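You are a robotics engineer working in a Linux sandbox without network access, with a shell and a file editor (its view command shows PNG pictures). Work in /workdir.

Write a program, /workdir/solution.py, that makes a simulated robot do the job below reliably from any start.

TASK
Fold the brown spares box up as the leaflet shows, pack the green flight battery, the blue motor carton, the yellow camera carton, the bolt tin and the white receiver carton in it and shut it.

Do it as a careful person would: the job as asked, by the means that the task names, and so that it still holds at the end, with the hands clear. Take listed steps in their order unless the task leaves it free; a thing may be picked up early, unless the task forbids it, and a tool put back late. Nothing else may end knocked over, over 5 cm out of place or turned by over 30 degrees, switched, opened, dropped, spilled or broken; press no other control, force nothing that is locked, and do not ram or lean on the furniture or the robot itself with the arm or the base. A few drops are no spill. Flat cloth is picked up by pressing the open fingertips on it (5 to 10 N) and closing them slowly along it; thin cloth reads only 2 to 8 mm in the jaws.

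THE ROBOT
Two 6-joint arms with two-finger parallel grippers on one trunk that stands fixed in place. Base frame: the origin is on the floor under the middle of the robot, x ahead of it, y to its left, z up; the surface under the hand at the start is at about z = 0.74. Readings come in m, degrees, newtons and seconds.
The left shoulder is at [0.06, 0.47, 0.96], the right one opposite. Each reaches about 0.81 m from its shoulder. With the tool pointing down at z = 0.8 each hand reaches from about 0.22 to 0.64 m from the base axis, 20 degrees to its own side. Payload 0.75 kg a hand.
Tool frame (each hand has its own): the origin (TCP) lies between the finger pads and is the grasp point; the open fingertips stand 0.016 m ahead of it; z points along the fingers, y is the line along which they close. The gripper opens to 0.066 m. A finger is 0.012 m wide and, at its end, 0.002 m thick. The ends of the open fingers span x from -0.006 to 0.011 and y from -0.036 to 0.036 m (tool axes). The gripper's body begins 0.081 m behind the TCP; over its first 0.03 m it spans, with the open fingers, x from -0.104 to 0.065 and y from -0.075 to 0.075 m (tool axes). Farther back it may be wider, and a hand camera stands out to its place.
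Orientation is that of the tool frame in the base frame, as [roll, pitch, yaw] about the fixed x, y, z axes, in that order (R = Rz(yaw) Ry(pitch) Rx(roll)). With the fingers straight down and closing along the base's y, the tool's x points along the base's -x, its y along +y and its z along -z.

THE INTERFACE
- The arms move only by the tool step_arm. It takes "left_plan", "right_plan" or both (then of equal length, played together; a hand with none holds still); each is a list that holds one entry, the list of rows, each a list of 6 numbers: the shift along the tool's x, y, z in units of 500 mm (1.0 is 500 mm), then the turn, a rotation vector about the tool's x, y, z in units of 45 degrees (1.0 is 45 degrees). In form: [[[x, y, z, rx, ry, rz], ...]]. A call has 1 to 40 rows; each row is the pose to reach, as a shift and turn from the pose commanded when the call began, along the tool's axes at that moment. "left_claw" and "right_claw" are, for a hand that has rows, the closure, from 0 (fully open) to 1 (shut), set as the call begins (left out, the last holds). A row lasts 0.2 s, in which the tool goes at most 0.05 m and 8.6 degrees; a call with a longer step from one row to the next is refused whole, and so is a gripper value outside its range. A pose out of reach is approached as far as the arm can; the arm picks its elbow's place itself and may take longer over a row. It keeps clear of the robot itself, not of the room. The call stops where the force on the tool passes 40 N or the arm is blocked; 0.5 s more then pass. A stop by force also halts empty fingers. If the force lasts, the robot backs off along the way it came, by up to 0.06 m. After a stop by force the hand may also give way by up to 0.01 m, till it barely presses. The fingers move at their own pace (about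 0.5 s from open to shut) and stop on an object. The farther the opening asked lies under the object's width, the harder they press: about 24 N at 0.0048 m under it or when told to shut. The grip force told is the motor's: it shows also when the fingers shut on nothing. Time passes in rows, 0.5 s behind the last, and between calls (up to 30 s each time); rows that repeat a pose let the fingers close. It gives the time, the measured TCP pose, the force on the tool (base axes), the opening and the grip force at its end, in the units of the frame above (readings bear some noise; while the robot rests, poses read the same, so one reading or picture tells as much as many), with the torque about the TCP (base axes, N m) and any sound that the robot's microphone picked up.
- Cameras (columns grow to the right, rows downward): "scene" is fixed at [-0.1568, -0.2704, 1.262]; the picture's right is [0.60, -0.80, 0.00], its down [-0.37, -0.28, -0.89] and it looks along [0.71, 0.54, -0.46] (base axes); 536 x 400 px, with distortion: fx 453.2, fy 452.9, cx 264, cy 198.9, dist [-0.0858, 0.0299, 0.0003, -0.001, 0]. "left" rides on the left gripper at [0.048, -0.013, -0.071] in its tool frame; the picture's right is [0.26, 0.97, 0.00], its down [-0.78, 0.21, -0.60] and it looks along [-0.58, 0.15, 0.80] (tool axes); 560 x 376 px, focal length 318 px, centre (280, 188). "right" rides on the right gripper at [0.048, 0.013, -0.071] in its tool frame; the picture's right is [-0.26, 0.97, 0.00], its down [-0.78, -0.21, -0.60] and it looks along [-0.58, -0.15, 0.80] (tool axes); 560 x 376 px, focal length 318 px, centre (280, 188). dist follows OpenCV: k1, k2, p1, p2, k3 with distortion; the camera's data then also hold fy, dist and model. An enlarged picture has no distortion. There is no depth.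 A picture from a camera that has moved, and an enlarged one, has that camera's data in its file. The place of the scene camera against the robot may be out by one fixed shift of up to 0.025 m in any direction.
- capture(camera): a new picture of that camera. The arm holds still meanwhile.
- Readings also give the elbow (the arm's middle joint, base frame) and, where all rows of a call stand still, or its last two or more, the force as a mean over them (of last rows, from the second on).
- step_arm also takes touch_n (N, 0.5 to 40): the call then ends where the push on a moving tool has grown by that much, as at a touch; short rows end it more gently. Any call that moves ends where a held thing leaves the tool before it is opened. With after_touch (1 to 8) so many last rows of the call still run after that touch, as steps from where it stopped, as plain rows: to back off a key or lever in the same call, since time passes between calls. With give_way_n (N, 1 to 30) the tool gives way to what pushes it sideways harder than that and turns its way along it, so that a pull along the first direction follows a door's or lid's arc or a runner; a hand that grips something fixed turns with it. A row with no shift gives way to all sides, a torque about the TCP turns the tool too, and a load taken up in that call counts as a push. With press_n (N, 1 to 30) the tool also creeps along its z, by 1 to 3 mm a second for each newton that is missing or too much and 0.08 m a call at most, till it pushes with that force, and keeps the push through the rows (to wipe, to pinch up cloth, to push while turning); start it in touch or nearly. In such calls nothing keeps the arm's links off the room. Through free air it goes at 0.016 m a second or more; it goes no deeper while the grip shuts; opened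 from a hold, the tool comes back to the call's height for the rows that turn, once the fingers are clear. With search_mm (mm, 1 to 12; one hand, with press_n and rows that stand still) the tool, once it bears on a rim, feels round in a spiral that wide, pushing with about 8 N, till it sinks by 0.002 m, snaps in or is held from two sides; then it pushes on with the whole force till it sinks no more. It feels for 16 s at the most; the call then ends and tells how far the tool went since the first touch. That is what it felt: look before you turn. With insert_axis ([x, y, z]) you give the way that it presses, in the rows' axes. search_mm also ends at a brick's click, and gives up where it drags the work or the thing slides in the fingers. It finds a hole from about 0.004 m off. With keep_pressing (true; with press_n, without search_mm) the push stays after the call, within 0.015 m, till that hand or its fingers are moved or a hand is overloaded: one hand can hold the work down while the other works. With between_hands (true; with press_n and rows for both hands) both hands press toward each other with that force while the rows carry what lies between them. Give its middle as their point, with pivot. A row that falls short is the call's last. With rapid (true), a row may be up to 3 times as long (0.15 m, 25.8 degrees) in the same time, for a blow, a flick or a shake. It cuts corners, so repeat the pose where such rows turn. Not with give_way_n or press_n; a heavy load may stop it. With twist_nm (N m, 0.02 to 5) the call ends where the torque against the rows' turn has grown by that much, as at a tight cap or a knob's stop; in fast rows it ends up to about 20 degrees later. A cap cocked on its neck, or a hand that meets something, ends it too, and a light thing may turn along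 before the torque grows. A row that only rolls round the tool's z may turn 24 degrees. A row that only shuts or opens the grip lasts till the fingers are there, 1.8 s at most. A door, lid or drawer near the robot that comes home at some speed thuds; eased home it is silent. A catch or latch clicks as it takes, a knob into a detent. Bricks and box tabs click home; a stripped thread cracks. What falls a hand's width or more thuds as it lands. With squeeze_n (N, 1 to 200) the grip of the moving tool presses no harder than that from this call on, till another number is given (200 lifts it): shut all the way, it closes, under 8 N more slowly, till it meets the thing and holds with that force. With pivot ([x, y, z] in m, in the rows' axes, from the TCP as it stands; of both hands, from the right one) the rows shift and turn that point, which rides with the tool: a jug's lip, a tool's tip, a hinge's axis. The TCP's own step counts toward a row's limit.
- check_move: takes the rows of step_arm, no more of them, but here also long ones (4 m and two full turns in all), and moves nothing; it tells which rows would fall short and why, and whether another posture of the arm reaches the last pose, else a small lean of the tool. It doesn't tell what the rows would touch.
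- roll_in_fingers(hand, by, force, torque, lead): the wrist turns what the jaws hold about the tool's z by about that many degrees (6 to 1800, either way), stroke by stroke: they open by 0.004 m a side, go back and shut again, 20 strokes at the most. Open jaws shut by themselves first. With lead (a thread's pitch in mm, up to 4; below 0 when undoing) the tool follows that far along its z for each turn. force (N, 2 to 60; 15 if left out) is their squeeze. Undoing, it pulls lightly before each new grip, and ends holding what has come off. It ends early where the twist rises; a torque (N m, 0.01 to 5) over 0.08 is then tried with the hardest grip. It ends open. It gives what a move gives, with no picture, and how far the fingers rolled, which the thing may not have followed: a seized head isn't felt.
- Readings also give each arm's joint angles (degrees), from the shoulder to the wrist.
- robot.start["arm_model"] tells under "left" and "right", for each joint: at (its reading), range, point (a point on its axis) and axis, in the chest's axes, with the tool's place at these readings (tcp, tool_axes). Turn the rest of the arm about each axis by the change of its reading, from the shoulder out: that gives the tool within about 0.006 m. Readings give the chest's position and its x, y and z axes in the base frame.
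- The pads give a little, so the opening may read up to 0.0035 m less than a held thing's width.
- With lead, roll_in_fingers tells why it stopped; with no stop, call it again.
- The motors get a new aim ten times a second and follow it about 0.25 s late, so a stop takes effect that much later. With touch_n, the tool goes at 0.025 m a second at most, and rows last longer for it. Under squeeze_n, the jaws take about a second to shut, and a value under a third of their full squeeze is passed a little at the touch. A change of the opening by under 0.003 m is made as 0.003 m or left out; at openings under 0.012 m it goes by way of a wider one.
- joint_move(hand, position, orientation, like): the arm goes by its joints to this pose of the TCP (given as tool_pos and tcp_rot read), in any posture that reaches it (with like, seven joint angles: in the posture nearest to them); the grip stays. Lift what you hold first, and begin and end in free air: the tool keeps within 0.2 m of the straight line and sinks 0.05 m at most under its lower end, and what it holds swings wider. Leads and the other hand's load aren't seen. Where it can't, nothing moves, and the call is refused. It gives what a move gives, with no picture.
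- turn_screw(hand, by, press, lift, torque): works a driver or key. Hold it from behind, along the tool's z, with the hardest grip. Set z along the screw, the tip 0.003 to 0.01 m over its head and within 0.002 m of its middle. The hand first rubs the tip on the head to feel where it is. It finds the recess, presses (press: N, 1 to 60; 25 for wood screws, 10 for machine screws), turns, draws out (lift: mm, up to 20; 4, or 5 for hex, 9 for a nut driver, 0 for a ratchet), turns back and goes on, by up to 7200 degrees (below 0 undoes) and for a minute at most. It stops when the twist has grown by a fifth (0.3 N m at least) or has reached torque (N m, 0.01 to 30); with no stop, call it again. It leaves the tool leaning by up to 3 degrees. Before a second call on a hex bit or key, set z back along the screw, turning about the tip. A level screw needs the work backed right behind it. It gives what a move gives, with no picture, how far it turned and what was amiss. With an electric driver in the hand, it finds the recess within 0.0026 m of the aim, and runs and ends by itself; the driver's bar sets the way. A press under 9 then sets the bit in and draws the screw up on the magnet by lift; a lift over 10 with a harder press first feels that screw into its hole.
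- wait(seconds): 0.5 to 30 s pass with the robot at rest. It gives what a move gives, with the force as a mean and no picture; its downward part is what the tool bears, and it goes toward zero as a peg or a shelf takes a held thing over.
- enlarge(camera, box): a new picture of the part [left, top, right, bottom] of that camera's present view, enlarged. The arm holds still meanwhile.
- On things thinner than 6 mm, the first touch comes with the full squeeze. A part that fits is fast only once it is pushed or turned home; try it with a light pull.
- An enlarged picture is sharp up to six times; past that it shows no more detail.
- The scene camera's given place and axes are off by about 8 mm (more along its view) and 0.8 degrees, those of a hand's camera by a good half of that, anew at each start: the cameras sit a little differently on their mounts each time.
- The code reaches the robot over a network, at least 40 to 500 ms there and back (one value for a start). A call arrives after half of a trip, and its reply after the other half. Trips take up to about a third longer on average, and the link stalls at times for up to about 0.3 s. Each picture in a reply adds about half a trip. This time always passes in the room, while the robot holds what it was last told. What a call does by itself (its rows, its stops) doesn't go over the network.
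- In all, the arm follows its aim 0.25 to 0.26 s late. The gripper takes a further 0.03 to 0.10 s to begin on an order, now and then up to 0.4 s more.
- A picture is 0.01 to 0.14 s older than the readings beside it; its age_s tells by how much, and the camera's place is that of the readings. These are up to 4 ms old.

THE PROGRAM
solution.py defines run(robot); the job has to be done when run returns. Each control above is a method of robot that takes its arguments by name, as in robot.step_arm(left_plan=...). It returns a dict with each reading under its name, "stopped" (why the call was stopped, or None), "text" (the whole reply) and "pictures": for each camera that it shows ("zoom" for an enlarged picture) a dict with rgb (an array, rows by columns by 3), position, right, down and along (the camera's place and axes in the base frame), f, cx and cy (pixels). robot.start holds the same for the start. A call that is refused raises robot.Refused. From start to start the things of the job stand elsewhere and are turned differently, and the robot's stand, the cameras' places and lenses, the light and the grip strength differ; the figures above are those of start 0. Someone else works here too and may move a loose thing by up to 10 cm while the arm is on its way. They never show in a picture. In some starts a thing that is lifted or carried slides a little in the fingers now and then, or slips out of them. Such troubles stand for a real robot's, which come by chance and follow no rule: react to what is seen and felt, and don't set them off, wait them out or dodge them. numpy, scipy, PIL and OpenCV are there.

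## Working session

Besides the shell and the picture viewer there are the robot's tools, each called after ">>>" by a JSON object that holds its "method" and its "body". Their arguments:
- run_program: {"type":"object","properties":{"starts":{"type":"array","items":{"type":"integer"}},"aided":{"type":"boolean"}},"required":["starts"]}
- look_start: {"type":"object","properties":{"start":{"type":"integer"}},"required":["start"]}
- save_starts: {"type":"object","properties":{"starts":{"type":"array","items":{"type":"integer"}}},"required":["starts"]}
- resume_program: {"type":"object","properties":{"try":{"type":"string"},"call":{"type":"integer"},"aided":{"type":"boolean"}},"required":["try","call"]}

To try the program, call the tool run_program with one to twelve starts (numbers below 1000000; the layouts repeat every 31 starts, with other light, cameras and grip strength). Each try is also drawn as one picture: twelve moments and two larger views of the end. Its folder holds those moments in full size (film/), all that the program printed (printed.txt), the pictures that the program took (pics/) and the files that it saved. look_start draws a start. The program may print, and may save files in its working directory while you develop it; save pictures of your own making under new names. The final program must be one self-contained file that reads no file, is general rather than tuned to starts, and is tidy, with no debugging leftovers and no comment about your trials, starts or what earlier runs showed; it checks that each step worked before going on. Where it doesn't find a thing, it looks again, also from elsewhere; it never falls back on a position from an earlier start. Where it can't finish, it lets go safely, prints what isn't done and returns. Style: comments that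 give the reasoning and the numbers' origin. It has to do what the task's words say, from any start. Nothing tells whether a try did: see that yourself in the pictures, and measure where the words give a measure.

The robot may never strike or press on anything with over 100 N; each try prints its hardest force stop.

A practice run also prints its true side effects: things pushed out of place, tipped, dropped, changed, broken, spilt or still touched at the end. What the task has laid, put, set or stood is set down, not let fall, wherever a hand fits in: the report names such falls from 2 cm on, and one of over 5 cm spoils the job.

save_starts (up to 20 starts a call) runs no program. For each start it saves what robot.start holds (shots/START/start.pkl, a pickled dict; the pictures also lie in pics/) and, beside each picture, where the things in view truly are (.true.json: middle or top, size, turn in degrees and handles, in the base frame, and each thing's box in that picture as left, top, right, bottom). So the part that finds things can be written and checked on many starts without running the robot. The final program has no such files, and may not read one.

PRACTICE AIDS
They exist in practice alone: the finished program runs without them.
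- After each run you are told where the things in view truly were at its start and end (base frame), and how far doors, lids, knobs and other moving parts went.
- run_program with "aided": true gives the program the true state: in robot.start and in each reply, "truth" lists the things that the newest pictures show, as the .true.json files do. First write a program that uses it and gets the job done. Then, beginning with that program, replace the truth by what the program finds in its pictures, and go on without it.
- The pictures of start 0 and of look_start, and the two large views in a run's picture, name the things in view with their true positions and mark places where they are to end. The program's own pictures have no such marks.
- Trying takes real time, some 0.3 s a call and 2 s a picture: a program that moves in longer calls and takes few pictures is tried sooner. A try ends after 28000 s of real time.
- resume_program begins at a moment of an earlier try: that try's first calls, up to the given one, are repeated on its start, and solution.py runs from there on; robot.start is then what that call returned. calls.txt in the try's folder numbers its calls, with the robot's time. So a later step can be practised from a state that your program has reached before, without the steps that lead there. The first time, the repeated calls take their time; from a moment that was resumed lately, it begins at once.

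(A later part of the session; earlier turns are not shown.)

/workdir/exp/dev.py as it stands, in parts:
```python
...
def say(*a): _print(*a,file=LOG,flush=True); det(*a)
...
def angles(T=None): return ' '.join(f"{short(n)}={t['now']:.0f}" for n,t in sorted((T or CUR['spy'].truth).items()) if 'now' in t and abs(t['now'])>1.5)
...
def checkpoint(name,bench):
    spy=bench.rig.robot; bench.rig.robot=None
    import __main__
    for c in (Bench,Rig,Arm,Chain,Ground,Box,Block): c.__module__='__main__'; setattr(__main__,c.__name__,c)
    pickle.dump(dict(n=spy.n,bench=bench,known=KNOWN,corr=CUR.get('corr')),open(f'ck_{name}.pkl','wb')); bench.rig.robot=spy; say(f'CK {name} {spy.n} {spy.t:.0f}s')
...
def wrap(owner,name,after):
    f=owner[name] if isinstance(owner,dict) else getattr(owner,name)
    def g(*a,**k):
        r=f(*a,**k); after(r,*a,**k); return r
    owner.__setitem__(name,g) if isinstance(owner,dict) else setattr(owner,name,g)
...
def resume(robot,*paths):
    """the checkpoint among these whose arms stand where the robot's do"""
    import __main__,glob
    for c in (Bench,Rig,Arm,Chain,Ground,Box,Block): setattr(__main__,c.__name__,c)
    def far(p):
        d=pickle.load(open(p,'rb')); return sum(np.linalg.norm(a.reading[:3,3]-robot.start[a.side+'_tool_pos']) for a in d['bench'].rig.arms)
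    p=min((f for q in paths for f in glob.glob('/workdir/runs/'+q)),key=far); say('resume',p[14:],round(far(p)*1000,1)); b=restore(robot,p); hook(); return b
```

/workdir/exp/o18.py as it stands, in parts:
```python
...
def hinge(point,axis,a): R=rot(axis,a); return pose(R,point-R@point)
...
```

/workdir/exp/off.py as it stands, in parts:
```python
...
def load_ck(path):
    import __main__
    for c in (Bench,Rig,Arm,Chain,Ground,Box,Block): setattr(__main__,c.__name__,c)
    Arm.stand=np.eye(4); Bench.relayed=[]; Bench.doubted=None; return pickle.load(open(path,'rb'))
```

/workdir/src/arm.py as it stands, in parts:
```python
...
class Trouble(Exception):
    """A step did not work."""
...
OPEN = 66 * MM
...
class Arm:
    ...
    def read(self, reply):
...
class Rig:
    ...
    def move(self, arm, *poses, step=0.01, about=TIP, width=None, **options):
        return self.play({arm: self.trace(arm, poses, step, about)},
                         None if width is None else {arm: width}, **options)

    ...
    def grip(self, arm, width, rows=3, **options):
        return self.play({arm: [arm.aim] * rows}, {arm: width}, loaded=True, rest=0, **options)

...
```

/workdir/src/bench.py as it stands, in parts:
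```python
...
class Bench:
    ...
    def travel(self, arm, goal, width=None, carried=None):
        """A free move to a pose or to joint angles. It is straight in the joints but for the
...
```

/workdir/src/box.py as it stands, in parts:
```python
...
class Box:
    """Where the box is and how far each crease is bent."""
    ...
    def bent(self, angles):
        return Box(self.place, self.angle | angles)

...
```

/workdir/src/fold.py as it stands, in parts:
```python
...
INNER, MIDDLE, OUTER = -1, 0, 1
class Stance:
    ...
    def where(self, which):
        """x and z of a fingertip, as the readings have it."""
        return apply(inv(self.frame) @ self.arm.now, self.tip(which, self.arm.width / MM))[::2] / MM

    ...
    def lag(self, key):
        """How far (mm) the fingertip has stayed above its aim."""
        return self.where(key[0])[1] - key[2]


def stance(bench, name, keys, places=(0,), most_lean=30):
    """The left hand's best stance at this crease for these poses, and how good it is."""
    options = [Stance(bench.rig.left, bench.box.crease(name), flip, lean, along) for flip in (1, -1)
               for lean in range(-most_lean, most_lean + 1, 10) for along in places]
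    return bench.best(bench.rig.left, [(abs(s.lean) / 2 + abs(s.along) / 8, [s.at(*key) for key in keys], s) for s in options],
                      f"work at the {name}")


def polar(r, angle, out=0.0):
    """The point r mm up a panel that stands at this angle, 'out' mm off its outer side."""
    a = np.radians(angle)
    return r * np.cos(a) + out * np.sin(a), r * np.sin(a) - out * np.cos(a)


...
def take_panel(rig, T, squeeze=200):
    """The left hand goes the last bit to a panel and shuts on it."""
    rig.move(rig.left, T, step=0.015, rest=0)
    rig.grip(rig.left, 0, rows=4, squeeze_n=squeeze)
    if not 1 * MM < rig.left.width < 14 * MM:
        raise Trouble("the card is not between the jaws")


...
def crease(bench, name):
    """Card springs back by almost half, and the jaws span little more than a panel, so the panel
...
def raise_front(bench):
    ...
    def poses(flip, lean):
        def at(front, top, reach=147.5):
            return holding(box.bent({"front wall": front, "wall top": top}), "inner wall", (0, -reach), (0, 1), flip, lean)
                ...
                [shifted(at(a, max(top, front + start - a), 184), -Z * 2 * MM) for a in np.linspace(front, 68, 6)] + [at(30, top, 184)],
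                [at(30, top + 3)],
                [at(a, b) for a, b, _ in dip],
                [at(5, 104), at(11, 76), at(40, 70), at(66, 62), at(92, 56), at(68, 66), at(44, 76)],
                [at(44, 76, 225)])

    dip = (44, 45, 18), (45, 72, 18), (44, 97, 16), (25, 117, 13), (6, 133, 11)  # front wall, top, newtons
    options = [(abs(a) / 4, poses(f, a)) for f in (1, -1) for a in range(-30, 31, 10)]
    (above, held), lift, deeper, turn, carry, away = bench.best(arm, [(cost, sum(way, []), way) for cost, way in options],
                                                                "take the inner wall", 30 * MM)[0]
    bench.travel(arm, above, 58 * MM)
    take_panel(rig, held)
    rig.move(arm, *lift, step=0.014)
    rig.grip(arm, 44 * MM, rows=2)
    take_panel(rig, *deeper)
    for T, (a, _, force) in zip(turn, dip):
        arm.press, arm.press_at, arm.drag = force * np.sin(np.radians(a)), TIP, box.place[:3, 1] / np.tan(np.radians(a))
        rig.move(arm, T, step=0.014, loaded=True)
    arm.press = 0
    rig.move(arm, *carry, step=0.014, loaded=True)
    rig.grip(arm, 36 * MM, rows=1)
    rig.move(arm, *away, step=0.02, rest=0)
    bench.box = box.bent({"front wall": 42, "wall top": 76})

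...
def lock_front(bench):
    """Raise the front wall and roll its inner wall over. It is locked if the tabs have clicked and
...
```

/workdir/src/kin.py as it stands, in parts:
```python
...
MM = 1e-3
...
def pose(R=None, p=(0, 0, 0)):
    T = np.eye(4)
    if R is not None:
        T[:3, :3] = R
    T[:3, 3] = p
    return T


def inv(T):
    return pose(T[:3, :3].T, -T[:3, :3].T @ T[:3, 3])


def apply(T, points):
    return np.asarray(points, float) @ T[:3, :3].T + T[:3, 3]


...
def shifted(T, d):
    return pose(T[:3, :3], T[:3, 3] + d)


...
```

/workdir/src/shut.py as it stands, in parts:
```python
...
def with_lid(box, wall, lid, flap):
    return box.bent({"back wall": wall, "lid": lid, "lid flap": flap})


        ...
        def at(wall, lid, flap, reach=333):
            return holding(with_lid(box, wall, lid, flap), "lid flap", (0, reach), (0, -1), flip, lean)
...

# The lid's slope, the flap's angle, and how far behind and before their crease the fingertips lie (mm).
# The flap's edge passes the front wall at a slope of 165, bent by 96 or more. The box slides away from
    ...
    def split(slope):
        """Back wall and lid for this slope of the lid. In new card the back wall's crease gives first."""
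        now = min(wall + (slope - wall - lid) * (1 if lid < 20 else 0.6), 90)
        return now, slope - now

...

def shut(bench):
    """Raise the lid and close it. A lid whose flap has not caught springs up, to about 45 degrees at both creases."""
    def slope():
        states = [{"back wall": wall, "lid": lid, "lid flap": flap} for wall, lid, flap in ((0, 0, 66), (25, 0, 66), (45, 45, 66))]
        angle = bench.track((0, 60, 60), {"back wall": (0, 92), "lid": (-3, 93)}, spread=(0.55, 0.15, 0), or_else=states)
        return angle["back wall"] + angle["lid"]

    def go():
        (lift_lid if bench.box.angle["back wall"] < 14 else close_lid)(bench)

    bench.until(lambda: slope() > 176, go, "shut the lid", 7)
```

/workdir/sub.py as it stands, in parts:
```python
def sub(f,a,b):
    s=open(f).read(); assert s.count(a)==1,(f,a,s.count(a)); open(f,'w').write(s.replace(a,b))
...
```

```bash
cd /workdir; for s in 18 6; do echo == $s; W=260 ./dt 093 $s | awk -v a=$([ $s = 18 ] && echo 854 || echo 857) '$1>=a && $1<a+32' | sed 's/ l go<close_lid//; s/ FW=[0-9]*//; s/ IW=[0-9]*//; s/ [LR][FB]E=[0-9]*//g; s/ [LR]S=[0-9]*//g; s/ WT=[0-9]*//' | cut -c1-170; done
```

```text
== 18
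 854 1645s fit 1.05*4 e -1,1,-0.5 @416,425,176 BW 28/27 L -1/0
 855 1653s l swing<travel [1.7 254.9 182.9] [2.1 319.2 169.1] w=65.8 g=0 F=[12. -12. -3.] | BW=27 LLW=89 LF=63 RLW=87 @420,422,1,176
 856 1655s l go [1.9 247.1 94.] [2.2 311.5 80.3] w=65.8 g=0 F=[-3. 5. 4.] | BW=27 LLW=89 LF=63 RLW=87 @420,422,1,176
 857 1656s l go [1.5 225. 94.7] [2. 289.5 81.4] w=65.8 g=0 F=[-12. 12. -3.] | BW=27 LLW=89 LF=63 RLW=87 @420,422,1,176
 858 1658s l go [2. 195.9 136.7] [2.6 260.9 126.] w=65.9 g=0 F=[-7. 7. -3.] | BW=39 LLW=89 LF=63 RLW=87 @420,422,1,176
 859 1660s l go [1.4 157.7 169.7] [2. 223.1 161.6] w=65.9 g=0 F=[-11. 9. 0.] | BW=51 LLW=89 L=3 LF=63 RLW=87 @420,422,1,176
 860 1662s l go [0.1 113. 193.2] [1.1 178.7 187.7] w=65.9 g=0 F=[-11. 7. 0.] | BW=63 LLW=89 L=5 LF=63 RLW=87 @420,422,1,176
 861 1664s l go [-0.7 62. 205.2] [0. 127.8 202.5] w=65.9 g=0 F=[-12. 6. -0.] | BW=75 LLW=89 L=7 LF=63 RLW=87 @420,422,1,176
 862 1665s l go [-1. 15.3 205.] [-0.3 81.2 205.1] w=65.9 g=0 F=[-12. 3. 1.] | BW=87 LLW=89 L=9 LF=63 RLW=87 @420,422,1,176
 863 1667s l go [-2.6 -14.6 206.] [-1.9 51.1 200.5] w=66.0 g=0 F=[-12. 4. 2.] | BW=90 LLW=89 L=16 LF=63 RLW=87 @420,429,1,176
 864 1668s l go [-2.3 -39. 199.8] [-1.6 26.1 188.7] w=66.0 g=0 F=[-3. 2. 6.] | BW=90 LLW=89 L=26 LF=63 RLW=87 @420,429,1,176
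 865 1669s l go [-2.4 -60.2 189.4] [-1.9 3.5 172.7] w=65.9 g=0 F=[-3. 2. 5.] | LLW=89 L=37 LF=63 RLW=87 @420,429,1,176
 866 1670s l go [-1.9 -77.9 177.] [-1.6 -15.8 154.8] w=65.9 g=0 F=[-3. 1. 6.] | LLW=89 L=47 LF=63 RLW=87 @420,429,1,176
 867 1672s l go [-2.3 -88.9 164.] [-1.9 -27.8 139.4] w=65.9 g=0 F=[-3. 1. 5.] | LLW=89 L=54 LF=63 RLW=87 @420,429,1,176
 868 1673s l go [-2.6 -79.2 133.4] [-2. -13.9 124.] w=65.9 g=0 F=[-1. -0. 4.] | LLW=89 L=57 LF=63 RLW=87 @420,429,1,176
 869 1674s l go [-0.7 -79.4 118.3] [-0.2 -17.4 120.9] w=62.0 g=0 F=[8. 1. 2.] | LLW=89 L=60 LF=76 RLW=87 @420,428,1,176
 870 1676s l go [-1.8 -78. 104.9] [-1.4 -20.9 115.9] w=58.1 g=0 F=[9. 1. 2.] | LLW=89 L=67 LF=82 RLW=87 @420,428,1,176
 871 1678s l go [-1.6 -75.3 92.1] [-1.3 -25.4 108.9] w=52.7 g=0 F=[9. 2. 2.] | LLW=89 L=72 LF=90 RLW=87 @420,427,1,176
 872 1679s l go [-1.8 -77.9 81.] [-1.4 -34.5 101.1] w=47.9 g=0 F=[10. 3. 2.] | LLW=89 L=75 LF=90 RLW=87 @419,420,1,176
 873 1680s l go [-2.6 -79.5 73.6] [-2.2 -40. 95.3] w=45.0 g=1 F=[9. 3. 2.] | LLW=89 L=77 LF=91 RLW=87 @418,416,1,176
 874 1682s l go [-2.1 -81. 65.9] [-1.8 -48.4 90.2] w=40.7 g=0 F=[8. 2. 4.] | LLW=89 L=80 LF=89 RLW=87 @418,412,1,176
 875 1683s l go [-3.2 -80. 66.6] [-2.9 -52.2 90.2] w=36.5 g=4 F=[10. 3. 10.] | LLW=89 L=80 LF=91 RLW=87 @418,411,1,176
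 876 1685s l go [-3.9 -80.3 68.4] [-3.2 -52.4 89.9] w=35.2 g=6 F=[-5. -4. 8.] | LLW=89 L=80 LF=90 RLW=87 @418,411,1,176
 877 1686s l go [-5.2 -83.7 73.3] [-4.3 -51.9 89.2] w=35.6 g=4 F=[2. -3. 20.] | LLW=89 L=80 LF=90 RLW=87 @419,412,1,176
 878 1688s l withdraw [-3.7 -90.4 73.5] [-2.4 -46. 95.6] w=49.6 g=0 F=[-3. -1. -6.] | LLW=89 L=80 LF=89 RLW=87 @420,411,1,176
 879 1690s l withdraw [-2.7 -99.2 158.] [-1.5 -54.9 180.3] w=49.6 g=0 F=[1. 1. -7.] | LLW=89 L=80 LF=89 RLW=87 @420,411,1,176
 880 1694s l swing<travel [-80.5 40.6 267.2] [-136. 16.5 241.8] w=65.6 g=0 F=[18. 2. -5.] | BW=86 LLW=89 L=80 LF=89 @420,411,1,176
 882 1698s l swing<travel [121.1 48.4 249.4] [105.1 111.4 258.] w=65.6 g=0 F=[-10. 3. 4.] | BW=86 L=80 LF=89 RLW=87 @420,411,1,176
 883 1698s fit 0.92*5 e -1,1,-0.5 @417,415,176 BW 86/86 L 80/80
 884 1704s l swing<travel [-1.8 -106.9 179.1] [-1.3 -42.7 165.5] w=65.6 g=0 F=[11. 1. -1.] | LLW=89 L=80 LF=89 RLW=87 @420,411,1,176
 885 1706s l go [-3.9 -111.8 101.9] [-3. -48.5 88.1] w=64.8 g=0 F=[3. 4. 36.] | LLW=89 L=80 LF=89 RLW=88 @420,411,1,176
== 6
 857 1658s fit 1.09*4 e 0,-0,0.3 @421,425,178 BW 26/25 L -1/1
 858 1666s l swing<travel [-1.3 256. 178.7] [-1.7 320.4 164.7] w=65.9 g=0 F=[14. -13. -4.] | BW=25 LLW=87 LF=62 RLW=87 @426,416,1,177
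 859 1668s l go [-1.4 247.6 89.3] [-1.7 312. 75.4] w=65.9 g=0 F=[-2. 2. 4.] | BW=25 LLW=87 LF=62 RLW=87 @426,416,1,177
 860 1669s l go [-2.1 225.7 90.2] [-2.3 290.2 76.6] w=65.9 g=0 F=[-13. 12. -3.] | BW=25 LLW=87 LF=62 RLW=87 @426,416,1,177
 861 1671s l go [-1.6 198.6 133.5] [-1.7 263.5 122.5] w=65.9 g=0 F=[-12. 10. -1.] | BW=37 LLW=87 L=2 LF=62 RLW=87 @426,417,1,177
 862 1673s l go [-2.4 161.1 168.] [-2.5 226.5 159.7] w=65.9 g=0 F=[-11. 8. -1.] | BW=49 LLW=87 L=4 LF=62 RLW=87 @426,417,1,177
 863 1675s l go [-1.2 114.2 192.8] [-1.6 179.9 187.2] w=65.9 g=0 F=[-12. 8. -0.] | BW=62 LLW=87 L=6 LF=62 RLW=87 @426,417,1,177
 864 1676s l go [-1.3 63.4 204.7] [-1.3 129.3 201.9] w=65.9 g=0 F=[-12. 5. 0.] | BW=74 LLW=87 L=8 LF=62 RLW=87 @426,417,1,177
 865 1678s l go [-1.1 14.4 204.5] [-1.4 80.3 204.4] w=65.9 g=0 F=[-13. 3. 2.] | BW=87 LLW=87 L=10 LF=62 RLW=87 @426,417,1,177
 866 1680s l go [-2.7 -16.7 205.7] [-2.9 48.9 200.4] w=65.9 g=0 F=[-12. 3. 1.] | BW=90 LLW=87 L=16 LF=62 RLW=87 @425,422,1,177
 867 1681s l go [-2.9 -35.1 200.3] [-2.4 29.8 189.4] w=65.9 g=0 F=[-2. 1. 5.] | BW=90 LLW=87 L=25 LF=62 RLW=87 @425,427,1,178
 868 1682s l go [-3.4 -56.5 190.2] [-2.6 7.3 173.6] w=65.9 g=0 F=[-2. 1. 6.] | LLW=87 L=35 LF=62 RLW=87 @425,427,1,178
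 869 1683s l go [-4.2 -75.1 177.] [-3.2 -13. 154.8] w=65.9 g=0 F=[-1. 1. 5.] | LLW=87 L=46 LF=62 RLW=87 @425,427,1,178
 870 1684s l go [-3.9 -85.6 163.7] [-3.2 -24.3 139.5] w=65.9 g=0 F=[-2. 2. 6.] | LLW=87 L=53 LF=62 RLW=87 @425,427,1,178
 871 1686s l go [-4.4 -77.2 133.7] [-3.5 -12. 123.9] w=65.9 g=0 F=[-3. 1. 6.] | LLW=87 L=56 LF=67 RLW=87 @425,427,1,178
 872 1688s l go [-4. -76.4 119.9] [-3.2 -14.5 122.8] w=62.0 g=0 F=[-1. -1. 7.] | LLW=87 L=59 LF=80 RLW=87 @425,427,1,178
 873 1689s l go [-3.7 -76.1 104.2] [-2.7 -18.7 115.6] w=58.5 g=1 F=[4. 0. 1.] | LLW=87 L=70 LF=85 RLW=87 @425,426,1,178
 874 1691s l go [-3.5 -78. 92.4] [-2.8 -28.2 109.1] w=52.6 g=0 F=[9. 2. 1.] | LLW=87 L=72 LF=88 RLW=87 @424,420,1,178
 875 1692s l go [-2.5 -79.4 81.7] [-2.6 -35.9 101.9] w=48.0 g=0 F=[10. 3. 2.] | LLW=87 L=75 LF=90 RLW=87 @423,414,1,177
 876 1693s l go [-2.8 -80.4 74.] [-3. -40.8 95.9] w=45.2 g=0 F=[10. 3. 2.] | LLW=87 L=77 LF=91 RLW=87 @423,411,1,177
 877 1695s l go [-3.4 -82.1 66.3] [-3.5 -50.5 89.7] w=39.4 g=0 F=[8. 2. 3.] | LLW=87 L=80 LF=91 RLW=87 @423,406,1,177
 878 1696s l go [-2.1 -81.2 62.4] [-2.3 -53.9 85.2] w=35.5 g=0 F=[10. 4. 4.] | LLW=88 L=82 LF=92 RLW=88 @423,405,1,177
 879 1698s l go [-3.7 -82.6 61.7] [-3.8 -55. 82.8] w=34.7 g=0 F=[-8. -4. -4.] | LLW=88 L=83 LF=92 @423,404,1,177
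 880 1700s l go [-3.8 -87.5 60.4] [-3.8 -56.1 76.] w=35.1 g=1 F=[-11. -4. -3.] | LLW=88 L=85 LF=92 @423,404,1,177
 881 1702s l go [-3.2 -92.9 60.] [-3.6 -55.5 67.5] w=38.2 g=0 F=[-9. -3. -3.] | LLW=88 L=88 LF=90 @423,404,1,177
 882 1704s l go [-3.4 -117.6 70.1] [-3.7 -51.8 66.8] w=65.9 g=0 F=[-11. -1. -3.] | LLW=88 L=88 LF=90 @423,404,1,177
 883 1706s l go [-2.9 -118.2 63.2] [-3.3 -52.4 60.] w=65.9 g=0 F=[-2. 1. 6.] | LLW=88 L=90 LF=89 @423,404,1,177
 884 1707s l go [-2.9 -118.8 57.4] [-3.6 -53. 54.2] w=65.9 g=0 F=[-3. 0. 7.] | LLW=88 L=92 LF=87 @423,404,1,177
 885 1710s l close_lid [-1.6 -120. 176.6] [-2.2 -54.2 172.9] w=65.9 g=0 F=[0. 0. -7.] | LLW=88 L=92 LF=87 @423,404,1,177
 886 1714s l swing<travel [-81.3 35.9 263.6] [-137.4 12.5 238.3] w=65.9 g=0 F=[17. 2. -4.] | BW=88 LLW=88 L=92 LF=87 @423,404,1,177
 888 1719s l swing<travel [114.2 46. 246.6] [98. 109.4 254.8] w=65.9 g=0 F=[-10. 3. 3.] | BW=88 L=92 LF=87 RLW=88 @423,404,1,177
```

```bash
cd /workdir; cat sub.py; cp src/shut.py /tmp/shut_093.py; cat > e1.py <<'E'
from sub import *
s=open('src/shut.py').read()
a=s.index("# The lid's slope, the flap's angle"); b=s.index("def shut(bench):")
new='''# The lid's slope, the flap's angle, how far behind and before their crease the fingertips lie, and how
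# far the box has slid back by then (mm). The table holds it with about 1.4 N only, so the flap needs all
# its length as a lever. Its edge passes the front wall at a slope of 164.5, if it is bent by 91 or more.
# The jaws go on closing there: an edge that has landed on the wall is then pushed off it.
TUCK = ((150, 70, 40, 36, 0), (153, 80, 42, 38, 0), (156, 90, 44, 39, 1), (159, 96, 44, 39, 4), (162, 99, 42, 38, 8), (164.5, 101, 39, 37, 12),
        (166.5, 108, 35, 34, 14), (167.5, 116, 32, 31, 15), (169.5, 114, 32, 26, 15), (172, 106, 33, 18, 14), (175, 98, 36, 9, 13))


def on_lid(box, wall, lid, along, flap=0):
    """The outer face 'along' mm beyond the flap's crease, as a stance at the front wall counts."""
    frame = with_lid(box, wall, lid, flap).frame("lid flap" if along > 0 else "lid")
    return apply(inv(box.crease("front wall")) @ frame, np.array([0, 315.5 + along, 0]) * MM)[::2] / MM


def sweep_keys(box):
    """The way in and the poses that bring the lid over to a slope of 149. The back wall has to stand
    before the lid is bent by 57, or the wings catch on the back ears. In new card its crease gives first,
    so the rear fingertip hooks behind the lid's corner; a lid that has been bent before is pushed near its hinge."""
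    wall, lid = box.angle["back wall"], box.angle["lid"]
    if lid < 20:
        keys = []
        for a in np.linspace(min(wall, 80), 90, 6):
            roll = 12 * (90 - a) / 65
            keys.append((INNER, *on_lid(box, a, lid + 5 * (a - wall) / 65, 0) + polar(22, roll - 90), roll, 66))
        keys += [(INNER, *on_lid(box, 90, a, -19), roll, 66) for a, roll in ((20, 5), (30, 10), (40, 15), (50, 20), (57, 22))]
    else:
        keys = [(OUTER, *on_lid(box, a, b, along), 33, 66)
                for a, b, along in ((wall, lid, -151), (62, 49, -148), (72, 52, -141), (81, 55, -123), (86, 57, -93), (88, 59, -50), (88, 59, -8))
                if a >= wall]
    which, x, z, roll, width = keys[0]
    way_in = [(which, x - 22 - 90 * np.tan(np.radians(roll)) * k, z + 90 * k, roll, width) for k in (1, 0)]
    return way_in + keys + [(INNER, *on_lid(box, 90, 59, -40), 8, 66)]


def tuck_key(box, slope, flap, behind, before, slid):
    """The pose with one fingertip on the lid and one on the flap. Their push keeps the back wall at 86 degrees."""
    rear, front = on_lid(box, 86, slope - 86, -behind), on_lid(box, 86, slope - 86, before, flap)
    dx, dz = front - rear
    return INNER, rear[0] - slid, rear[1], np.degrees(np.arctan2(dz, dx)), min(np.hypot(dx, dz), 66)


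def close_lid(bench):
    """Sweep the lid over. Then the jaws close on its corner like a fork, which bends the flap in, and
    carry it down till the flap is behind the front wall. A fingertip pushes it home."""
    rig, box = bench.rig, bench.box
    slope = box.angle["back wall"] + box.angle["lid"]
    sweep, tuck = sweep_keys(box), [tuck_key(box, *row) for row in TUCK]
    press = [(INNER, *on_lid(box, 90, angle, -48), 3, 66) for angle in (85, 88, 90.5)]
    st = stance(bench, "front wall", (sweep[::2] if slope < 150 else []) + tuck[::2] + press[-1:], most_lean=10)[0]

    def follow(keys, step):
        for key in keys:
            st.go(rig, key, step, width=key[4] * MM, squeeze_n=16, rest=0, loaded=True)
            if np.linalg.norm(st.where(key[0]) - key[1:3]) > 13:
                raise Trouble("the lid has caught on something")

    def push_off():
        """True once the flap is in. The lid is never let go: it would spring up."""
        for slid in (0, 4, 8, 12):
            keys = [tuck_key(box, *row[:4], row[4] + slid - (TUCK[5][4] if slope >= 150 else 0)) for row in TUCK[5:]]
            follow(keys[:4], 0.003)
            if st.lag(keys[3]) < 5:
                return follow(keys[4:], 0.004)
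        raise Trouble("the flap does not go in")

    if slope < 150:
        bench.travel(st.arm, st.at(*sweep[0]), OPEN)
        st.go(rig, sweep[1], 0.02)
        follow(sweep[2:], 0.01)
        follow(tuck[:5], 0.004)
        push_off()
    elif slope < 168:  # the flap's edge rests on the front wall
        key = tuck_key(box, slope - 1, 70, 42, 36, 0)
        bench.travel(st.arm, st.at(*key) @ pose(p=-Z * 0.05), OPEN)
        st.go(rig, key)
        push_off()
    else:
        bench.travel(st.arm, shifted(st.at(*press[0]), Z * 0.04), OPEN)
    for key in press:
        st.go(rig, key, 0.004, width=OPEN, squeeze_n=200)
        if st.lag(key) > 4:
            break
    rig.move(st.arm, shifted(st.arm.goal, Z * 0.02), shifted(st.arm.goal, Z * 0.12), step=0.015)
    bench.box = with_lid(box, 89, 90, 88).bent({"left lid wing": 88, "right lid wing": 88})


'''
open('src/shut.py','w').write(s[:a]+new+s[b:])
E
PYTHONPATH=. python3 e1.py; cat exp/off.py; ls runs/093_start19/*.pkl runs/093_start15/*.pkl runs/093_start0/*.pkl| grep -v rf_ | tr '\n' ' '
for s in 19 18 15 6; do echo; echo == $s; W=260 ./dt 093 $s "raise_front|take_panel|fit " | awk '/raise_front/{f=1} f{print; n++} n>12{exit}' | sed 's/ [LR][FB]E=[0-9]*//g; s/ [LR]S=[0-9]*//g' | cut -c1-170; done
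```

```text
def sub(f,a,b):
    s=open(f).read(); assert s.count(a)==1,(f,a,s.count(a)); open(f,'w').write(s.replace(a,b))
def cut(f,a,b,new):
    s=open(f).read(); i=s.index(a); j=s.index(b,i) if b else len(s); open(f,'w').write(s[:i]+new+s[j:])
# offline helpers
import sys,json,pickle,glob
sys.path[:0]=['/workdir/src']
from survey import *
np.set_printoptions(precision=2,suppress=True,linewidth=200)
def load_shot(png):
    s=json.load(open(png.replace('.png','.json'))); s['rgb']=cv2.imread(png)[:,:,::-1].copy(); return s
def posed(arm,s):
    s['q']=arm.chain.inverse(camera_pose(s)@inv(arm.told_mount)); s['pose']=arm.true(s['q'])@arm.mount
    points=hand_points(OPEN); s['open']=np.ones(s['rgb'].shape[:2],np.uint8)
    s['open']-=cv2.dilate(painted(s,[apply(arm.true(s['q']),points[(k*points[:,1]>0)&(points[:,2]>-.06)]) for k in (-1,1)]),np.ones((13,13))); return s
def truth(n):
    T={}
    for f in glob.glob(f'/workdir/shots/{n}/pics/*.true.json'):
        d=json.load(open(f)); d=d['things'] if isinstance(d,dict) else d
        for t in d: T[t['name']]=t
    return T
def start(n): return pickle.load(open(f'/workdir/shots/{n}/start.pkl','rb'))
def place(n): b=truth(n)['brown spares box']; return on_table(*b['centre'][:2],np.radians(b['yaw']),.74)
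def load_ck(path):
    import __main__
    for c in (Bench,Rig,Arm,Chain,Ground,Box,Block): setattr(__main__,c.__name__,c)
    Arm.stand=np.eye(4); Bench.relayed=[]; Bench.doubted=None; return pickle.load(open(path,'rb'))
runs/093_start0/ck_1.pkl runs/093_start0/ck_2.pkl runs/093_start0/ck_3.pkl runs/093_start0/ck_4.pkl runs/093_start0/ck_5.pkl runs/093_start0/ck_6.pkl runs/093_start0/ck_l865.pkl runs/093_start0/ck_l895.pkl runs/093_start0/ck_l909.pkl runs/093_start0/ck_l922.pkl runs/093_start0/ck_l935.pkl runs/093_start0/ck_l948.pkl runs/093_start0/ck_lf352.pkl runs/093_start0/ck_rf352.pkl runs/093_start0/ck_sb.pkl runs/093_start15/ck_1.pkl runs/093_start15/ck_2.pkl runs/093_start15/ck_3.pkl runs/093_start15/ck_4.pkl runs/093_start15/ck_5.pkl runs/093_start15/ck_6.pkl runs/093_start15/ck_7.pkl runs/093_start15/ck_l892.pkl runs/093_start15/ck_lf334.pkl runs/093_start15/ck_rf334.pkl runs/093_start15/ck_sb.pkl runs/093_start19/ck_1.pkl runs/093_start19/ck_2.pkl runs/093_start19/ck_lf333.pkl runs/093_start19/ck_rf333.pkl 
== 19
 337 699s l raise_front [0.6 -153.4 64.5] [0.6 -151.7 65.2] w=1.9 g=33 F=[9. 2. 2.] | FW=31 IW=28 WT=6 @417,296,3,178
 338 700s l grip<raise_front [0.4 -172.2 56.2] [0.4 -132.1 74.3] w=44.0 g=0 F=[8. 2. 2.] | FW=27 IW=28 WT=6 @417,296,2,178
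 339 701s l take_panel [0.2 -156.4 25.] [0.4 -115.5 41.] w=44.0 g=0 F=[-2. -1. 4.] | FW=27 IW=28 WT=6 @417,296,2,178
 340 703s l grip<take_panel [0.6 -139.5 31.6] [0.6 -137.7 32.3] w=1.9 g=33 F=[1. -4. 5.] | FW=32 IW=31 WT=7 @417,296,2,178
 341 704s l raise_front [-1.8 -131.4 41.7] [-1.8 -129.5 41.8] w=1.9 g=33 F=[3. -16. 9.] | FW=44 IW=35 WT=10 @417,296,1,179
 342 706s l raise_front [-2.2 -129.3 43.6] [-2.2 -127.6 42.8] w=1.9 g=33 F=[8. -19. 19.] | FW=45 IW=52 WT=21 @417,296,1,179
 343 708s l raise_front [-2.5 -126.9 43.6] [-2.5 -125.7 42.1] w=1.9 g=33 F=[10. -19. 19.] | FW=44 IW=58 WT=41 @417,296,1,179
 344 709s l raise_front [-2.4 -134.7 31.3] [-2.4 -133.6 29.8] w=1.9 g=33 F=[-2. -10. 14.] | FW=27 IW=55 WT=62 @417,296,2,179
 345 710s l raise_front [-2.6 -139.9 14.5] [-2.6 -138.7 13.] w=1.9 g=33 F=[-2. -11. 10.] | FW=8 IW=53 WT=80 @417,296,3,179
 346 716s l raise_front [-2.7 -126.5 43.9] [-2.7 -124.9 42.9] w=1.9 g=33 F=[-9. 3. -3.] | FW=44 IW=33 WT=44 @417,296,2,179
 347 717s l grip<raise_front [-3. -140.7 52.1] [-2.6 -109.6 34.] w=35.9 g=0 F=[-8. 3. -4.] | FW=38 IW=33 WT=40 @417,296,2,179
 352 725s fit 1.06 e -1,1,-0.8 @421,295,178 FW 35/38? WT 74/40
 394 797s fit 1.29*3 e 1,1,-0.1 @420,294,177 FW 89/90 WT 56/75

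== 18
 354 712s l raise_front [-2.9 -150.9 64.2] [-2.9 -149.3 64.9] w=1.8 g=32 F=[11. 4. 1.] | FW=31 IW=20 WT=14 @448,319,4,176
 355 715s l grip<raise_front [-3.4 -170.1 55.7] [-2.9 -130.3 73.6] w=43.6 g=0 F=[3. 1. -0.] | FW=27 IW=20 WT=14 @448,319,2,176
 356 716s l take_panel [-2.9 -155.1 24.8] [-2.5 -114.5 40.8] w=43.6 g=0 F=[-3. -1. 4.] | FW=27 IW=20 WT=14 @448,319,2,176
 357 718s l grip<take_panel [-2.1 -137.5 30.1] [-2.1 -135.1 31.1] w=2.6 g=33 F=[2. -2. 4.] | FW=31 IW=23 WT=19 @448,319,2,176
 358 719s l raise_front [-2.2 -127.7 41.8] [-2.2 -125.2 41.8] w=2.5 g=33 F=[-11. -15. 11.] | FW=46 IW=22 WT=26 @448,319,1,176
 359 721s l raise_front [-2.6 -125.6 42.8] [-2.6 -123.4 41.6] w=2.5 g=33 F=[9. -16. 15.] | FW=46 IW=23 WT=54 @448,319,1,176
 360 722s l raise_front [-2.7 -124.3 41.6] [-2.7 -122.8 39.7] w=2.5 g=34 F=[9. -16. 16.] | FW=44 IW=22 WT=80 @448,319,1,176
 361 724s l raise_front [-3.3 -132. 30.7] [-3.2 -130.5 28.7] w=2.5 g=33 F=[-1. -8. 14.] | FW=29 IW=19 WT=97 @448,319,2,176
 362 725s l raise_front [-3.3 -138.4 14.8] [-3.3 -136.9 13.] w=2.4 g=34 F=[-1. -11. 9.] | FW=10 IW=18 WT=115 @449,318,2,176
 363 731s l raise_front [-3.4 -124.8 43.1] [-3.4 -122.9 42.] w=2.2 g=34 F=[-10. 3. -5.] | FW=45 IW=13 WT=64 @447,319,2,176
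 364 732s l grip<raise_front [-3.5 -139.2 51.4] [-3.1 -107.9 33.4] w=36.2 g=0 F=[-8. 2. -5.] | FW=38 IW=19 WT=60 @447,319,2,176
 369 741s fit 1.28 e -1,2,-0.6 @445,322,176 FW 37/38? WT 77/60?
 401 796s fit 1.38 e -1,2,-0.8 @445,322,176 FW 90/90? WT 92/80

== 15
 338 688s l raise_front [-2.2 -155.2 63.3] [-2.2 -153.4 64.2] w=2.0 g=26 F=[11. 4. 2.] | FW=31 IW=24 WT=12 @415,336,2,179
 339 689s l grip<raise_front [-2.6 -174.4 54.6] [-2.2 -134.4 72.7] w=43.9 g=0 F=[-1. -1. 0.] | FW=26 IW=23 WT=12 @415,336,2,179
 340 691s l take_panel [-2.9 -159.1 25.5] [-2.7 -118.3 41.6] w=43.9 g=0 F=[-3. -2. 5.] | FW=26 IW=23 WT=12 @415,336,2,179
 341 692s l grip<take_panel [-2.5 -141.8 32.] [-2.5 -139.9 32.8] w=2.0 g=26 F=[-2. -4. 4.] | FW=30 IW=26 WT=13 @415,336,2,179
 342 694s l raise_front [-2.7 -133.8 42.2] [-2.7 -131.8 42.3] w=2.0 g=26 F=[-11. -17. 11.] | FW=43 IW=28 WT=19 @415,335,1,179
 343 696s l raise_front [-2.9 -131.1 43.2] [-2.9 -129.3 42.3] w=2.0 g=26 F=[8. -18. 17.] | FW=43 IW=42 WT=32 @415,335,1,179
 344 697s l raise_front [-2.7 -128.8 41.9] [-2.7 -127.5 40.3] w=2.0 g=26 F=[9. -18. 16.] | FW=41 IW=43 WT=57 @415,335,1,179
 345 698s l raise_front [-2.6 -136.3 28.8] [-2.6 -135.1 27.2] w=2.0 g=26 F=[-2. -9. 11.] | FW=24 IW=40 WT=79 @415,335,2,179
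 346 700s l raise_front [-2.9 -140.6 13.9] [-2.9 -139.3 12.3] w=2.0 g=26 F=[-3. -9. 9.] | FW=7 IW=39 WT=94 @416,335,2,179
 347 705s l raise_front [-2.8 -129.6 42.9] [-2.8 -127.9 41.9] w=2.0 g=26 F=[-10. 2. -4.] | FW=41 IW=26 WT=53 @416,335,2,179
 348 706s l grip<raise_front [-2.6 -143.7 51.2] [-2.5 -112.6 33.1] w=36.0 g=0 F=[-8. 2. -5.] | FW=36 IW=26 WT=47 @416,335,2,179
 353 715s fit 1.16 e -0,-1,-0.3 @416,334,179 FW 34/36? WT 75/47?
 390 780s fit 1.43 e -1,-1,-0.5 @417,335,178 FW 91/90? WT 92/80

== 6
 320 644s l raise_front [-1.9 -155.9 61.9] [-1.8 -154.1 62.9] w=2.0 g=22 F=[9. 6. 2.] | FW=26 IW=14 WT=18 @420,337,7,179
 321 645s l grip<raise_front [-2.2 -173.7 51.9] [-2. -135.5 73.2] w=43.7 g=0 F=[9. 5. 1.] | FW=26 IW=15 WT=18 @420,338,2,179
 322 646s l take_panel [-1. -157.5 22.] [-0.7 -118.3 41.3] w=43.7 g=0 F=[-2. -1. 4.] | FW=26 IW=15 WT=18 @420,338,2,179
 323 648s l grip<take_panel [-0.7 -139.4 30.] [-0.7 -137.3 31.] w=2.3 g=22 F=[-0. -3. 5.] | FW=31 IW=15 WT=20 @420,338,2,179
 324 650s l raise_front [-0.9 -131. 41.4] [-0.9 -128.7 41.5] w=2.3 g=22 F=[-11. -14. 11.] | FW=44 IW=15 WT=32 @420,337,1,179
 325 651s l raise_front [-1. -128.5 41.5] [-1. -126.1 40.3] w=2.7 g=22 F=[6. -16. 15.] | FW=44 IW=18 WT=58 @420,337,1,179
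 326 653s l raise_front [-1. -126.9 39.8] [-1. -125.2 37.7] w=2.7 g=22 F=[7. -15. 14.] | FW=42 IW=18 WT=84 @420,337,1,179
 327 654s l raise_front [-1.3 -134. 29.2] [-1.3 -132.6 27.4] w=2.3 g=22 F=[2. -9. 13.] | FW=28 IW=16 WT=100 @420,337,1,179
 328 656s l raise_front [1.4 -139.2 13.3] [1.4 -137.7 11.6] w=2.3 g=22 F=[-3. -8. 9.] | FW=9 IW=16 WT=117 @421,337,2,178
 329 661s l raise_front [-1.7 -127.4 42.1] [-1.6 -125.4 41.] w=2.3 g=22 F=[-10. 3. -5.] | FW=44 IW=11 WT=66 @420,337,2,179
 330 662s l grip<raise_front [-1.5 -141.8 50.2] [-1.2 -110.4 32.] w=36.3 g=0 F=[-9. 3. -6.] | FW=38 IW=12 WT=61 @420,337,2,179
 335 670s fit 0.94*2 e -1,-0,-0.3 @416,346,179 FW 36/38? WT 74/61?
 363 720s fit 1.12 e 0,-1,-0.1 @415,346,179 FW 90/90? WT 56/81
```

```bash
cd /workdir; cat > exp/o21.py <<'E'
import re,glob,sys,numpy as np
for d in sorted(f for r in sys.argv[1:] for f in glob.glob(f'/workdir/runs/{r}_start*/detail.txt')):
    L=[l for l in open(d) if 'tips' in l]
    ks=[i for i,l in enumerate(L) if 'grip<raise_front' in l]
    if len(ks)<2: continue
    def g(l,n):
        m=re.search(rf' {n}=(-?[\d.]+)',l); return float(m.group(1)) if m else 0
    def tip(l):
        v=[np.array(x.split(),float) for x in re.findall(r'\[([^\]]*)\]',l)[:2]]; return (v[0]+v[1])/2
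    k=ks[0]; seg=L[k:ks[1]+1]; gr=[l for l in seg if 'grip<take_panel' in l]
    t=tip(gr[-1]); r=np.hypot(t[1]+91.5,t[2]-1.5)
    print(d.split('/')[3],'IW/WT before',g(L[k],'IW'),g(L[k],'WT'),'w0',g(L[k-1],'w'),'w',[g(l,'w') for l in gr],'in',round(57.4-r,1),'max IW/WT',max(g(l,'IW') for l in seg),max(g(l,'WT') for l in seg),'rest',g(seg[-1],'IW'),g(seg[-1],'WT'))
E
python3 exp/o21.py 092 093
```

```text
092_start0 IW/WT before 21.0 17.0 w0 2.0 w [2.0] in 1.5 max IW/WT 33.0 103.0 rest 22.0 52.0
092_start10 IW/WT before 21.0 12.0 w0 1.7 w [2.7] in 3.4 max IW/WT 24.0 116.0 rest 20.0 60.0
092_start11 IW/WT before 15.0 16.0 w0 1.8 w [2.3] in 3.3 max IW/WT 15.0 117.0 rest 14.0 62.0
092_start12 IW/WT before 27.0 7.0 w0 1.8 w [2.1] in 0.6 max IW/WT 49.0 87.0 rest 31.0 45.0
092_start13 IW/WT before 26.0 5.0 w0 1.9 w [3.2] in 2.7 max IW/WT 29.0 113.0 rest 23.0 59.0
092_start2 IW/WT before 31.0 0 w0 2.0 w [3.1] in 1.9 max IW/WT 41.0 105.0 rest 27.0 55.0
092_start22 IW/WT before 30.0 5.0 w0 1.8 w [2.8] in 2.4 max IW/WT 34.0 108.0 rest 26.0 56.0
092_start3 IW/WT before 27.0 3.0 w0 2.0 w [3.5] in 1.7 max IW/WT 38.0 107.0 rest 24.0 56.0
092_start4 IW/WT before 18.0 17.0 w0 1.9 w [2.4] in 2.5 max IW/WT 23.0 113.0 rest 16.0 58.0
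092_start8 IW/WT before 22.0 16.0 w0 1.7 w [2.6] in 4.9 max IW/WT 24.0 111.0 rest 20.0 60.0
092_start9 IW/WT before 30.0 4.0 w0 2.0 w [3.0] in 1.9 max IW/WT 45.0 106.0 rest 26.0 55.0
093_start0 IW/WT before 29.0 6.0 w0 2.0 w [3.1] in 2.7 max IW/WT 42.0 104.0 rest 25.0 54.0
093_start13 IW/WT before 24.0 10.0 w0 1.9 w [2.7] in 2.1 max IW/WT 28.0 114.0 rest 21.0 59.0
093_start14 IW/WT before 27.0 4.0 w0 2.0 w [3.9] in 4.1 max IW/WT 36.0 109.0 rest 23.0 56.0
093_start15 IW/WT before 23.0 12.0 w0 2.0 w [2.0] in -0.8 max IW/WT 43.0 94.0 rest 26.0 47.0
093_start17 IW/WT before 29.0 4.0 w0 1.8 w [3.2] in 3.1 max IW/WT 35.0 108.0 rest 26.0 56.0
093_start18 IW/WT before 20.0 14.0 w0 1.8 w [2.6] in 4.0 max IW/WT 23.0 115.0 rest 19.0 60.0
093_start19 IW/WT before 28.0 6.0 w0 1.9 w [1.9] in 1.3 max IW/WT 58.0 80.0 rest 33.0 40.0
093_start21 IW/WT before 18.0 13.0 w0 1.7 w [2.7] in 2.8 max IW/WT 19.0 116.0 rest 16.0 61.0
093_start22 IW/WT before 28.0 4.0 w0 1.8 w [2.8] in 2.5 max IW/WT 31.0 114.0 rest 25.0 59.0
093_start23 IW/WT before 24.0 7.0 w0 1.7 w [3.0] in 2.4 max IW/WT 24.0 111.0 rest 22.0 59.0
093_start25 IW/WT before 16.0 20.0 w0 1.6 w [2.4] in 1.2 max IW/WT 18.0 115.0 rest 13.0 60.0
093_start6 IW/WT before 15.0 18.0 w0 2.0 w [2.3] in 2.3 max IW/WT 18.0 117.0 rest 12.0 61.0
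```

```bash
cd /workdir; cat > e1.py <<'E'
from sub import *
f='src/fold.py'
sub(f,"def at(front, top, reach=147.5):","def at(front, top, reach=146):")
sub(f,"""    rig.grip(arm, 44 * MM, rows=2)
    take_panel(rig, *deeper)
""","""    flat = arm.width
    for more in (0, 2, 4):  # fingertips that have passed the inner crease are propped open by its kink
        rig.grip(arm, (16 if more else 44) * MM, rows=2)
        take_panel(rig, deeper @ pose(p=Z * more * MM))
        if arm.width > flat + 0.4 * MM:
            break
""")
sub(f,"(above, held), lift, deeper, turn, carry, away =","(above, held), lift, (deeper,), turn, carry, away =")
E
PYTHONPATH=. python3 e1.py; cat > exp/x94.py <<'E'
from dev import *
@guarded
def run(robot):
    b=resume(robot,'093_start18/ck_l8*.pkl','093_start0/ck_l8*.pkl','093_start19/ck_rf333.pkl','093_start15/ck_rf334.pkl')
    if b.rig.robot.n<500:
        wrap(globals(),'roll_over',lambda r,b: say('rolled',r,angles()))
        try: lock_front(b)
        except Trouble as t: say('GAVE UP',t)
        say(angles()); return
    G=globals(); f=G['close_lid']
    def g(bench):
        checkpoint('l%d'%bench.rig.robot.n,bench); CUR['high']=.4; f(bench); say(angles())
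    G['close_lid']=g
    try: shut(b)
    except Trouble as t: say('GAVE UP',t)
    say(angles())
E
./b exp/x94.py; cat > exp/o22.py <<'E'
from off import *
from main import *
d=load_ck('/workdir/runs/093_start18/ck_l854.pkl'); b=d['bench']; box=Box(b.box.place,b.box.angle); b.box=box
for k in sweep_keys(box): print(np.round(k,1))
for r in TUCK: print(r,np.round(tuck_key(box,*r),1))
for k in sweep_keys(with_lid(box,48,47,66)): print(np.round(k,1))
for bx in (box,with_lid(box,48,47,66)):
    b.box=bx; st,s=stance(b,'front wall',sweep_keys(bx)[::2]+[tuck_key(box,*r) for r in TUCK][::2],most_lean=10); print(st.flip,st.lean,s)
E
cd exp; python3 o22.py
```

```text
[  -1.  -419.1  168.9   11.5   66. ]
[  -1.  -400.8   78.9   11.5   66. ]
[  -1.  -378.8   78.9   11.5   66. ]
[  -1.  -351.5  121.8    9.2   66. ]
[  -1.  -315.   157.1    6.9   66. ]
[  -1.  -271.5  183.1    4.6   66. ]
[  -1.  -223.2  198.2    2.3   66. ]
[  -1.  -172.8  201.7    0.    66. ]
[  -1.  -131.7  196.2    5.    66. ]
[  -1.  -107.3  185.1   10.    66. ]
[ -1.  -85.2 169.9  15.   66. ]
[ -1.  -66.  151.1  20.   66. ]
[ -1.  -54.7 136.1  22.   66. ]
[ -1.  -69.8 120.8   8.   66. ]
(150, 70, 40, 36, 0) [ -1.  -72.1 118.7  -2.9  64. ]
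(153, 80, 42, 38, 0) [ -1.  -70.5 111.7 -10.7  63.3]
(156, 90, 44, 39, 1) [ -1.  -70.3 104.7 -17.7  60.9]
(159, 96, 44, 39, 4) [ -1.  -70.7  98.5 -23.3  57.9]
(162, 99, 42, 38, 8) [ -1.  -70.4  92.8 -28.3  54.3]
(164.5, 101, 39, 37, 12) [ -1.  -69.8  88.1 -33.3  50.7]
(166.5, 108, 35, 34, 14) [ -1.  -66.7  84.5 -39.4  43. ]
(167.5, 116, 32, 31, 15) [ -1.  -64.2  82.9 -44.1  35.9]
(169.5, 114, 32, 26, 15) [ -1.  -63.2  78.  -38.1  34.5]
(172, 106, 33, 18, 14) [ -1.  -62.1  71.8 -25.1  35.2]
(175, 98, 36, 9, 13) [ -1.  -63.2  64.3 -11.3  37.8]
[   1.  -297.1  149.9   33.    66. ]
[   1.  -238.7   59.9   33.    66. ]
[   1.  -216.7   59.9   33.    66. ]
[   1.  -199.4   68.9   33.    66. ]
[   1.  -182.1   75.9   33.    66. ]
[   1.  -156.1   86.2   33.    66. ]
[   1.  -123.6  100.2   33.    66. ]
[  1.  -82.4 119.2  33.   66. ]
[  1.  -47.2 142.1  33.   66. ]
[ -1.  -69.8 120.8   8.   66. ]
1 0 20.0
1 0 10.878575534782653
```

```bash
cd /workdir; sed -i 's/key\[1:3\]) > 13:/key[1:3]) > 16:/; s/if st.lag(keys\[3\]) < 5:/if st.lag(keys[3]) < 6:/' src/shut.py; ./b exp/x94.py
```

```text
(no output)
```

>>> {"method": "resume_program", "body": {"try": "093_start18", "call": 854, "aided": true}}

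```text
start 18: the program ran to its end; ended at 1705 s after 33 calls; force stops 1, the hardest at 40 N; side effects: none; picture: runs/094_start18/film.png
truly, at the start (base frame, m): brown spares box middle [0.388, 0.255, 0.741], turned 165.0 degrees; green flight battery middle [0.474, -0.177, 0.76], turned -78.0 degrees; brown spares box inside top [0.387, 0.254, 0.743], turned 165.0 degrees; blue motor carton middle [0.344, -0.187, 0.759], turned -77.0 degrees; yellow camera carton middle [0.417, -0.225, 0.759], turned -86.0 degrees; bolt tin middle [0.543, -0.213, 0.756], turned -81.0 degrees; white receiver carton middle [0.576, -0.143, 0.756], turned -87.0 degrees; brown spares box back wall middle [0.358, 0.142, 0.741], turned to -0.0 degrees (shut 90.0, open 0.0); video goggles middle [0.414, -0.39, 0.766], turned -90.0 degrees; purple antenna middle [0.539, -0.36, 0.773], turned -90.0 degrees; brown spares box lid middle [0.33, 0.033, 0.741], turned to -0.0 degrees (shut 90.0, open 0.0); purple antenna middle [0.539, -0.42, 0.773], turned -90.0 degrees; brown spares box right back ear middle [0.24, 0.173, 0.741], turned to 0.0 degrees (shut 90.0, open 0.0); brown spares box right lid wing middle [0.221, 0.058, 0.741], turned to 0.0 degrees (shut 90.0, open 0.0); brown spares box left back ear middle [0.476, 0.112, 0.741], turned to 0.0 degrees (shut 90.0, open 0.0); picking board middle [0.462, -0.192, 0.743], turned -81.0 degrees
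truly, at the end (base frame, m): brown spares box right lid wing middle [0.325, 0.397, 0.772], turned to 87.9 degrees (shut 90.0, open 0.0); brown spares box lid middle [0.417, 0.387, 0.792], turned to 92.7 degrees (shut 90.0, open 0.0); brown spares box right side middle [0.321, 0.401, 0.767], turned to 89.3 degrees (shut 90.0, open 0.0); brown spares box back wall middle [0.411, 0.302, 0.767], turned to 87.5 degrees (shut 90.0, open 0.0); brown spares box wall top middle [0.424, 0.483, 0.793], turned to 82.5 degrees (shut 90.0, open 0.0); brown spares box inner wall middle [0.424, 0.479, 0.768], turned to 96.6 degrees (shut 90.0, open 0.0); brown spares box front wall middle [0.424, 0.486, 0.767], turned to 89.5 degrees (shut 90.0, open 0.0); brown spares box left side middle [0.514, 0.388, 0.767], turned to 89.3 degrees (shut 90.0, open 0.0); purple antenna middle [0.539, -0.42, 0.773], turned -90.0 degrees; purple antenna middle [0.539, -0.36, 0.773], turned -90.0 degrees; video goggles middle [0.414, -0.39, 0.766], turned -90.0 degrees; antenna holder middle [0.539, -0.39, 0.749], turned -90.0 degrees; folded orange t-shirt middle [0.444, 0.682, 0.771], turned -89.0 degrees; black tray middle [0.439, -0.618, 0.757], turned -90.0 degrees
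truly, parts that move: brown spares box back wall turns from 90 (shut) to 0 (open) degrees: -0 at the start, -0.2 to 90.5 on the way, 87.5 at the end; brown spares box lid turns from 90 (shut) to 0 (open) degrees: -0 at the start, -0.9 to 92.7 on the way, 92.7 at the end; brown spares box right back ear turns from 90 (shut) to 0 (open) degrees: 0 at the start, -15.6 to 166.6 on the way, 89.6 at the end; brown spares box right lid wing turns from 90 (shut) to 0 (open) degrees: 0 at the start, -0.1 to 167.3 on the way, 87.9 at the end; brown spares box left back ear turns from 90 (shut) to 0 (open) degrees: 0 at the start, -28.1 to 163.4 on the way, 89.6 at the end; brown spares box inner wall turns from 90 (shut) to 0 (open) degrees: -0 at the start, -0 to 106.7 on the way, 96.6 at the end; brown spares box wall top turns from 90 (shut) to 0 (open) degrees: -0 at the start, -0.1 to 114.9 on the way, 82.5 at the end; brown spares box front wall turns from 90 (shut) to 0 (open) degrees: -0 at the start, -0.2 to 92.2 on the way, 89.5 at the end
```

```bash
cd /workdir; ls runs | tail -2; W=170 ./lg 094 18
```

```text
093_start6
094_start18
resume 093_start18/ck_l854.pkl 0.5
CK l854 854 1645s
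FW=90 IW=97 LFE=90 LLW=89 L=93 LF=87 RFE=90 RLW=88 WT=82
 887 1704s fit 1.00*4 e -1,1,-0.5 @415,398,176 BW 87/88 L 90/93
BW=88 IW=97 L=93 LF=87 RBE=90 RFE=90 RLW=88 RS=89 WT=82
```

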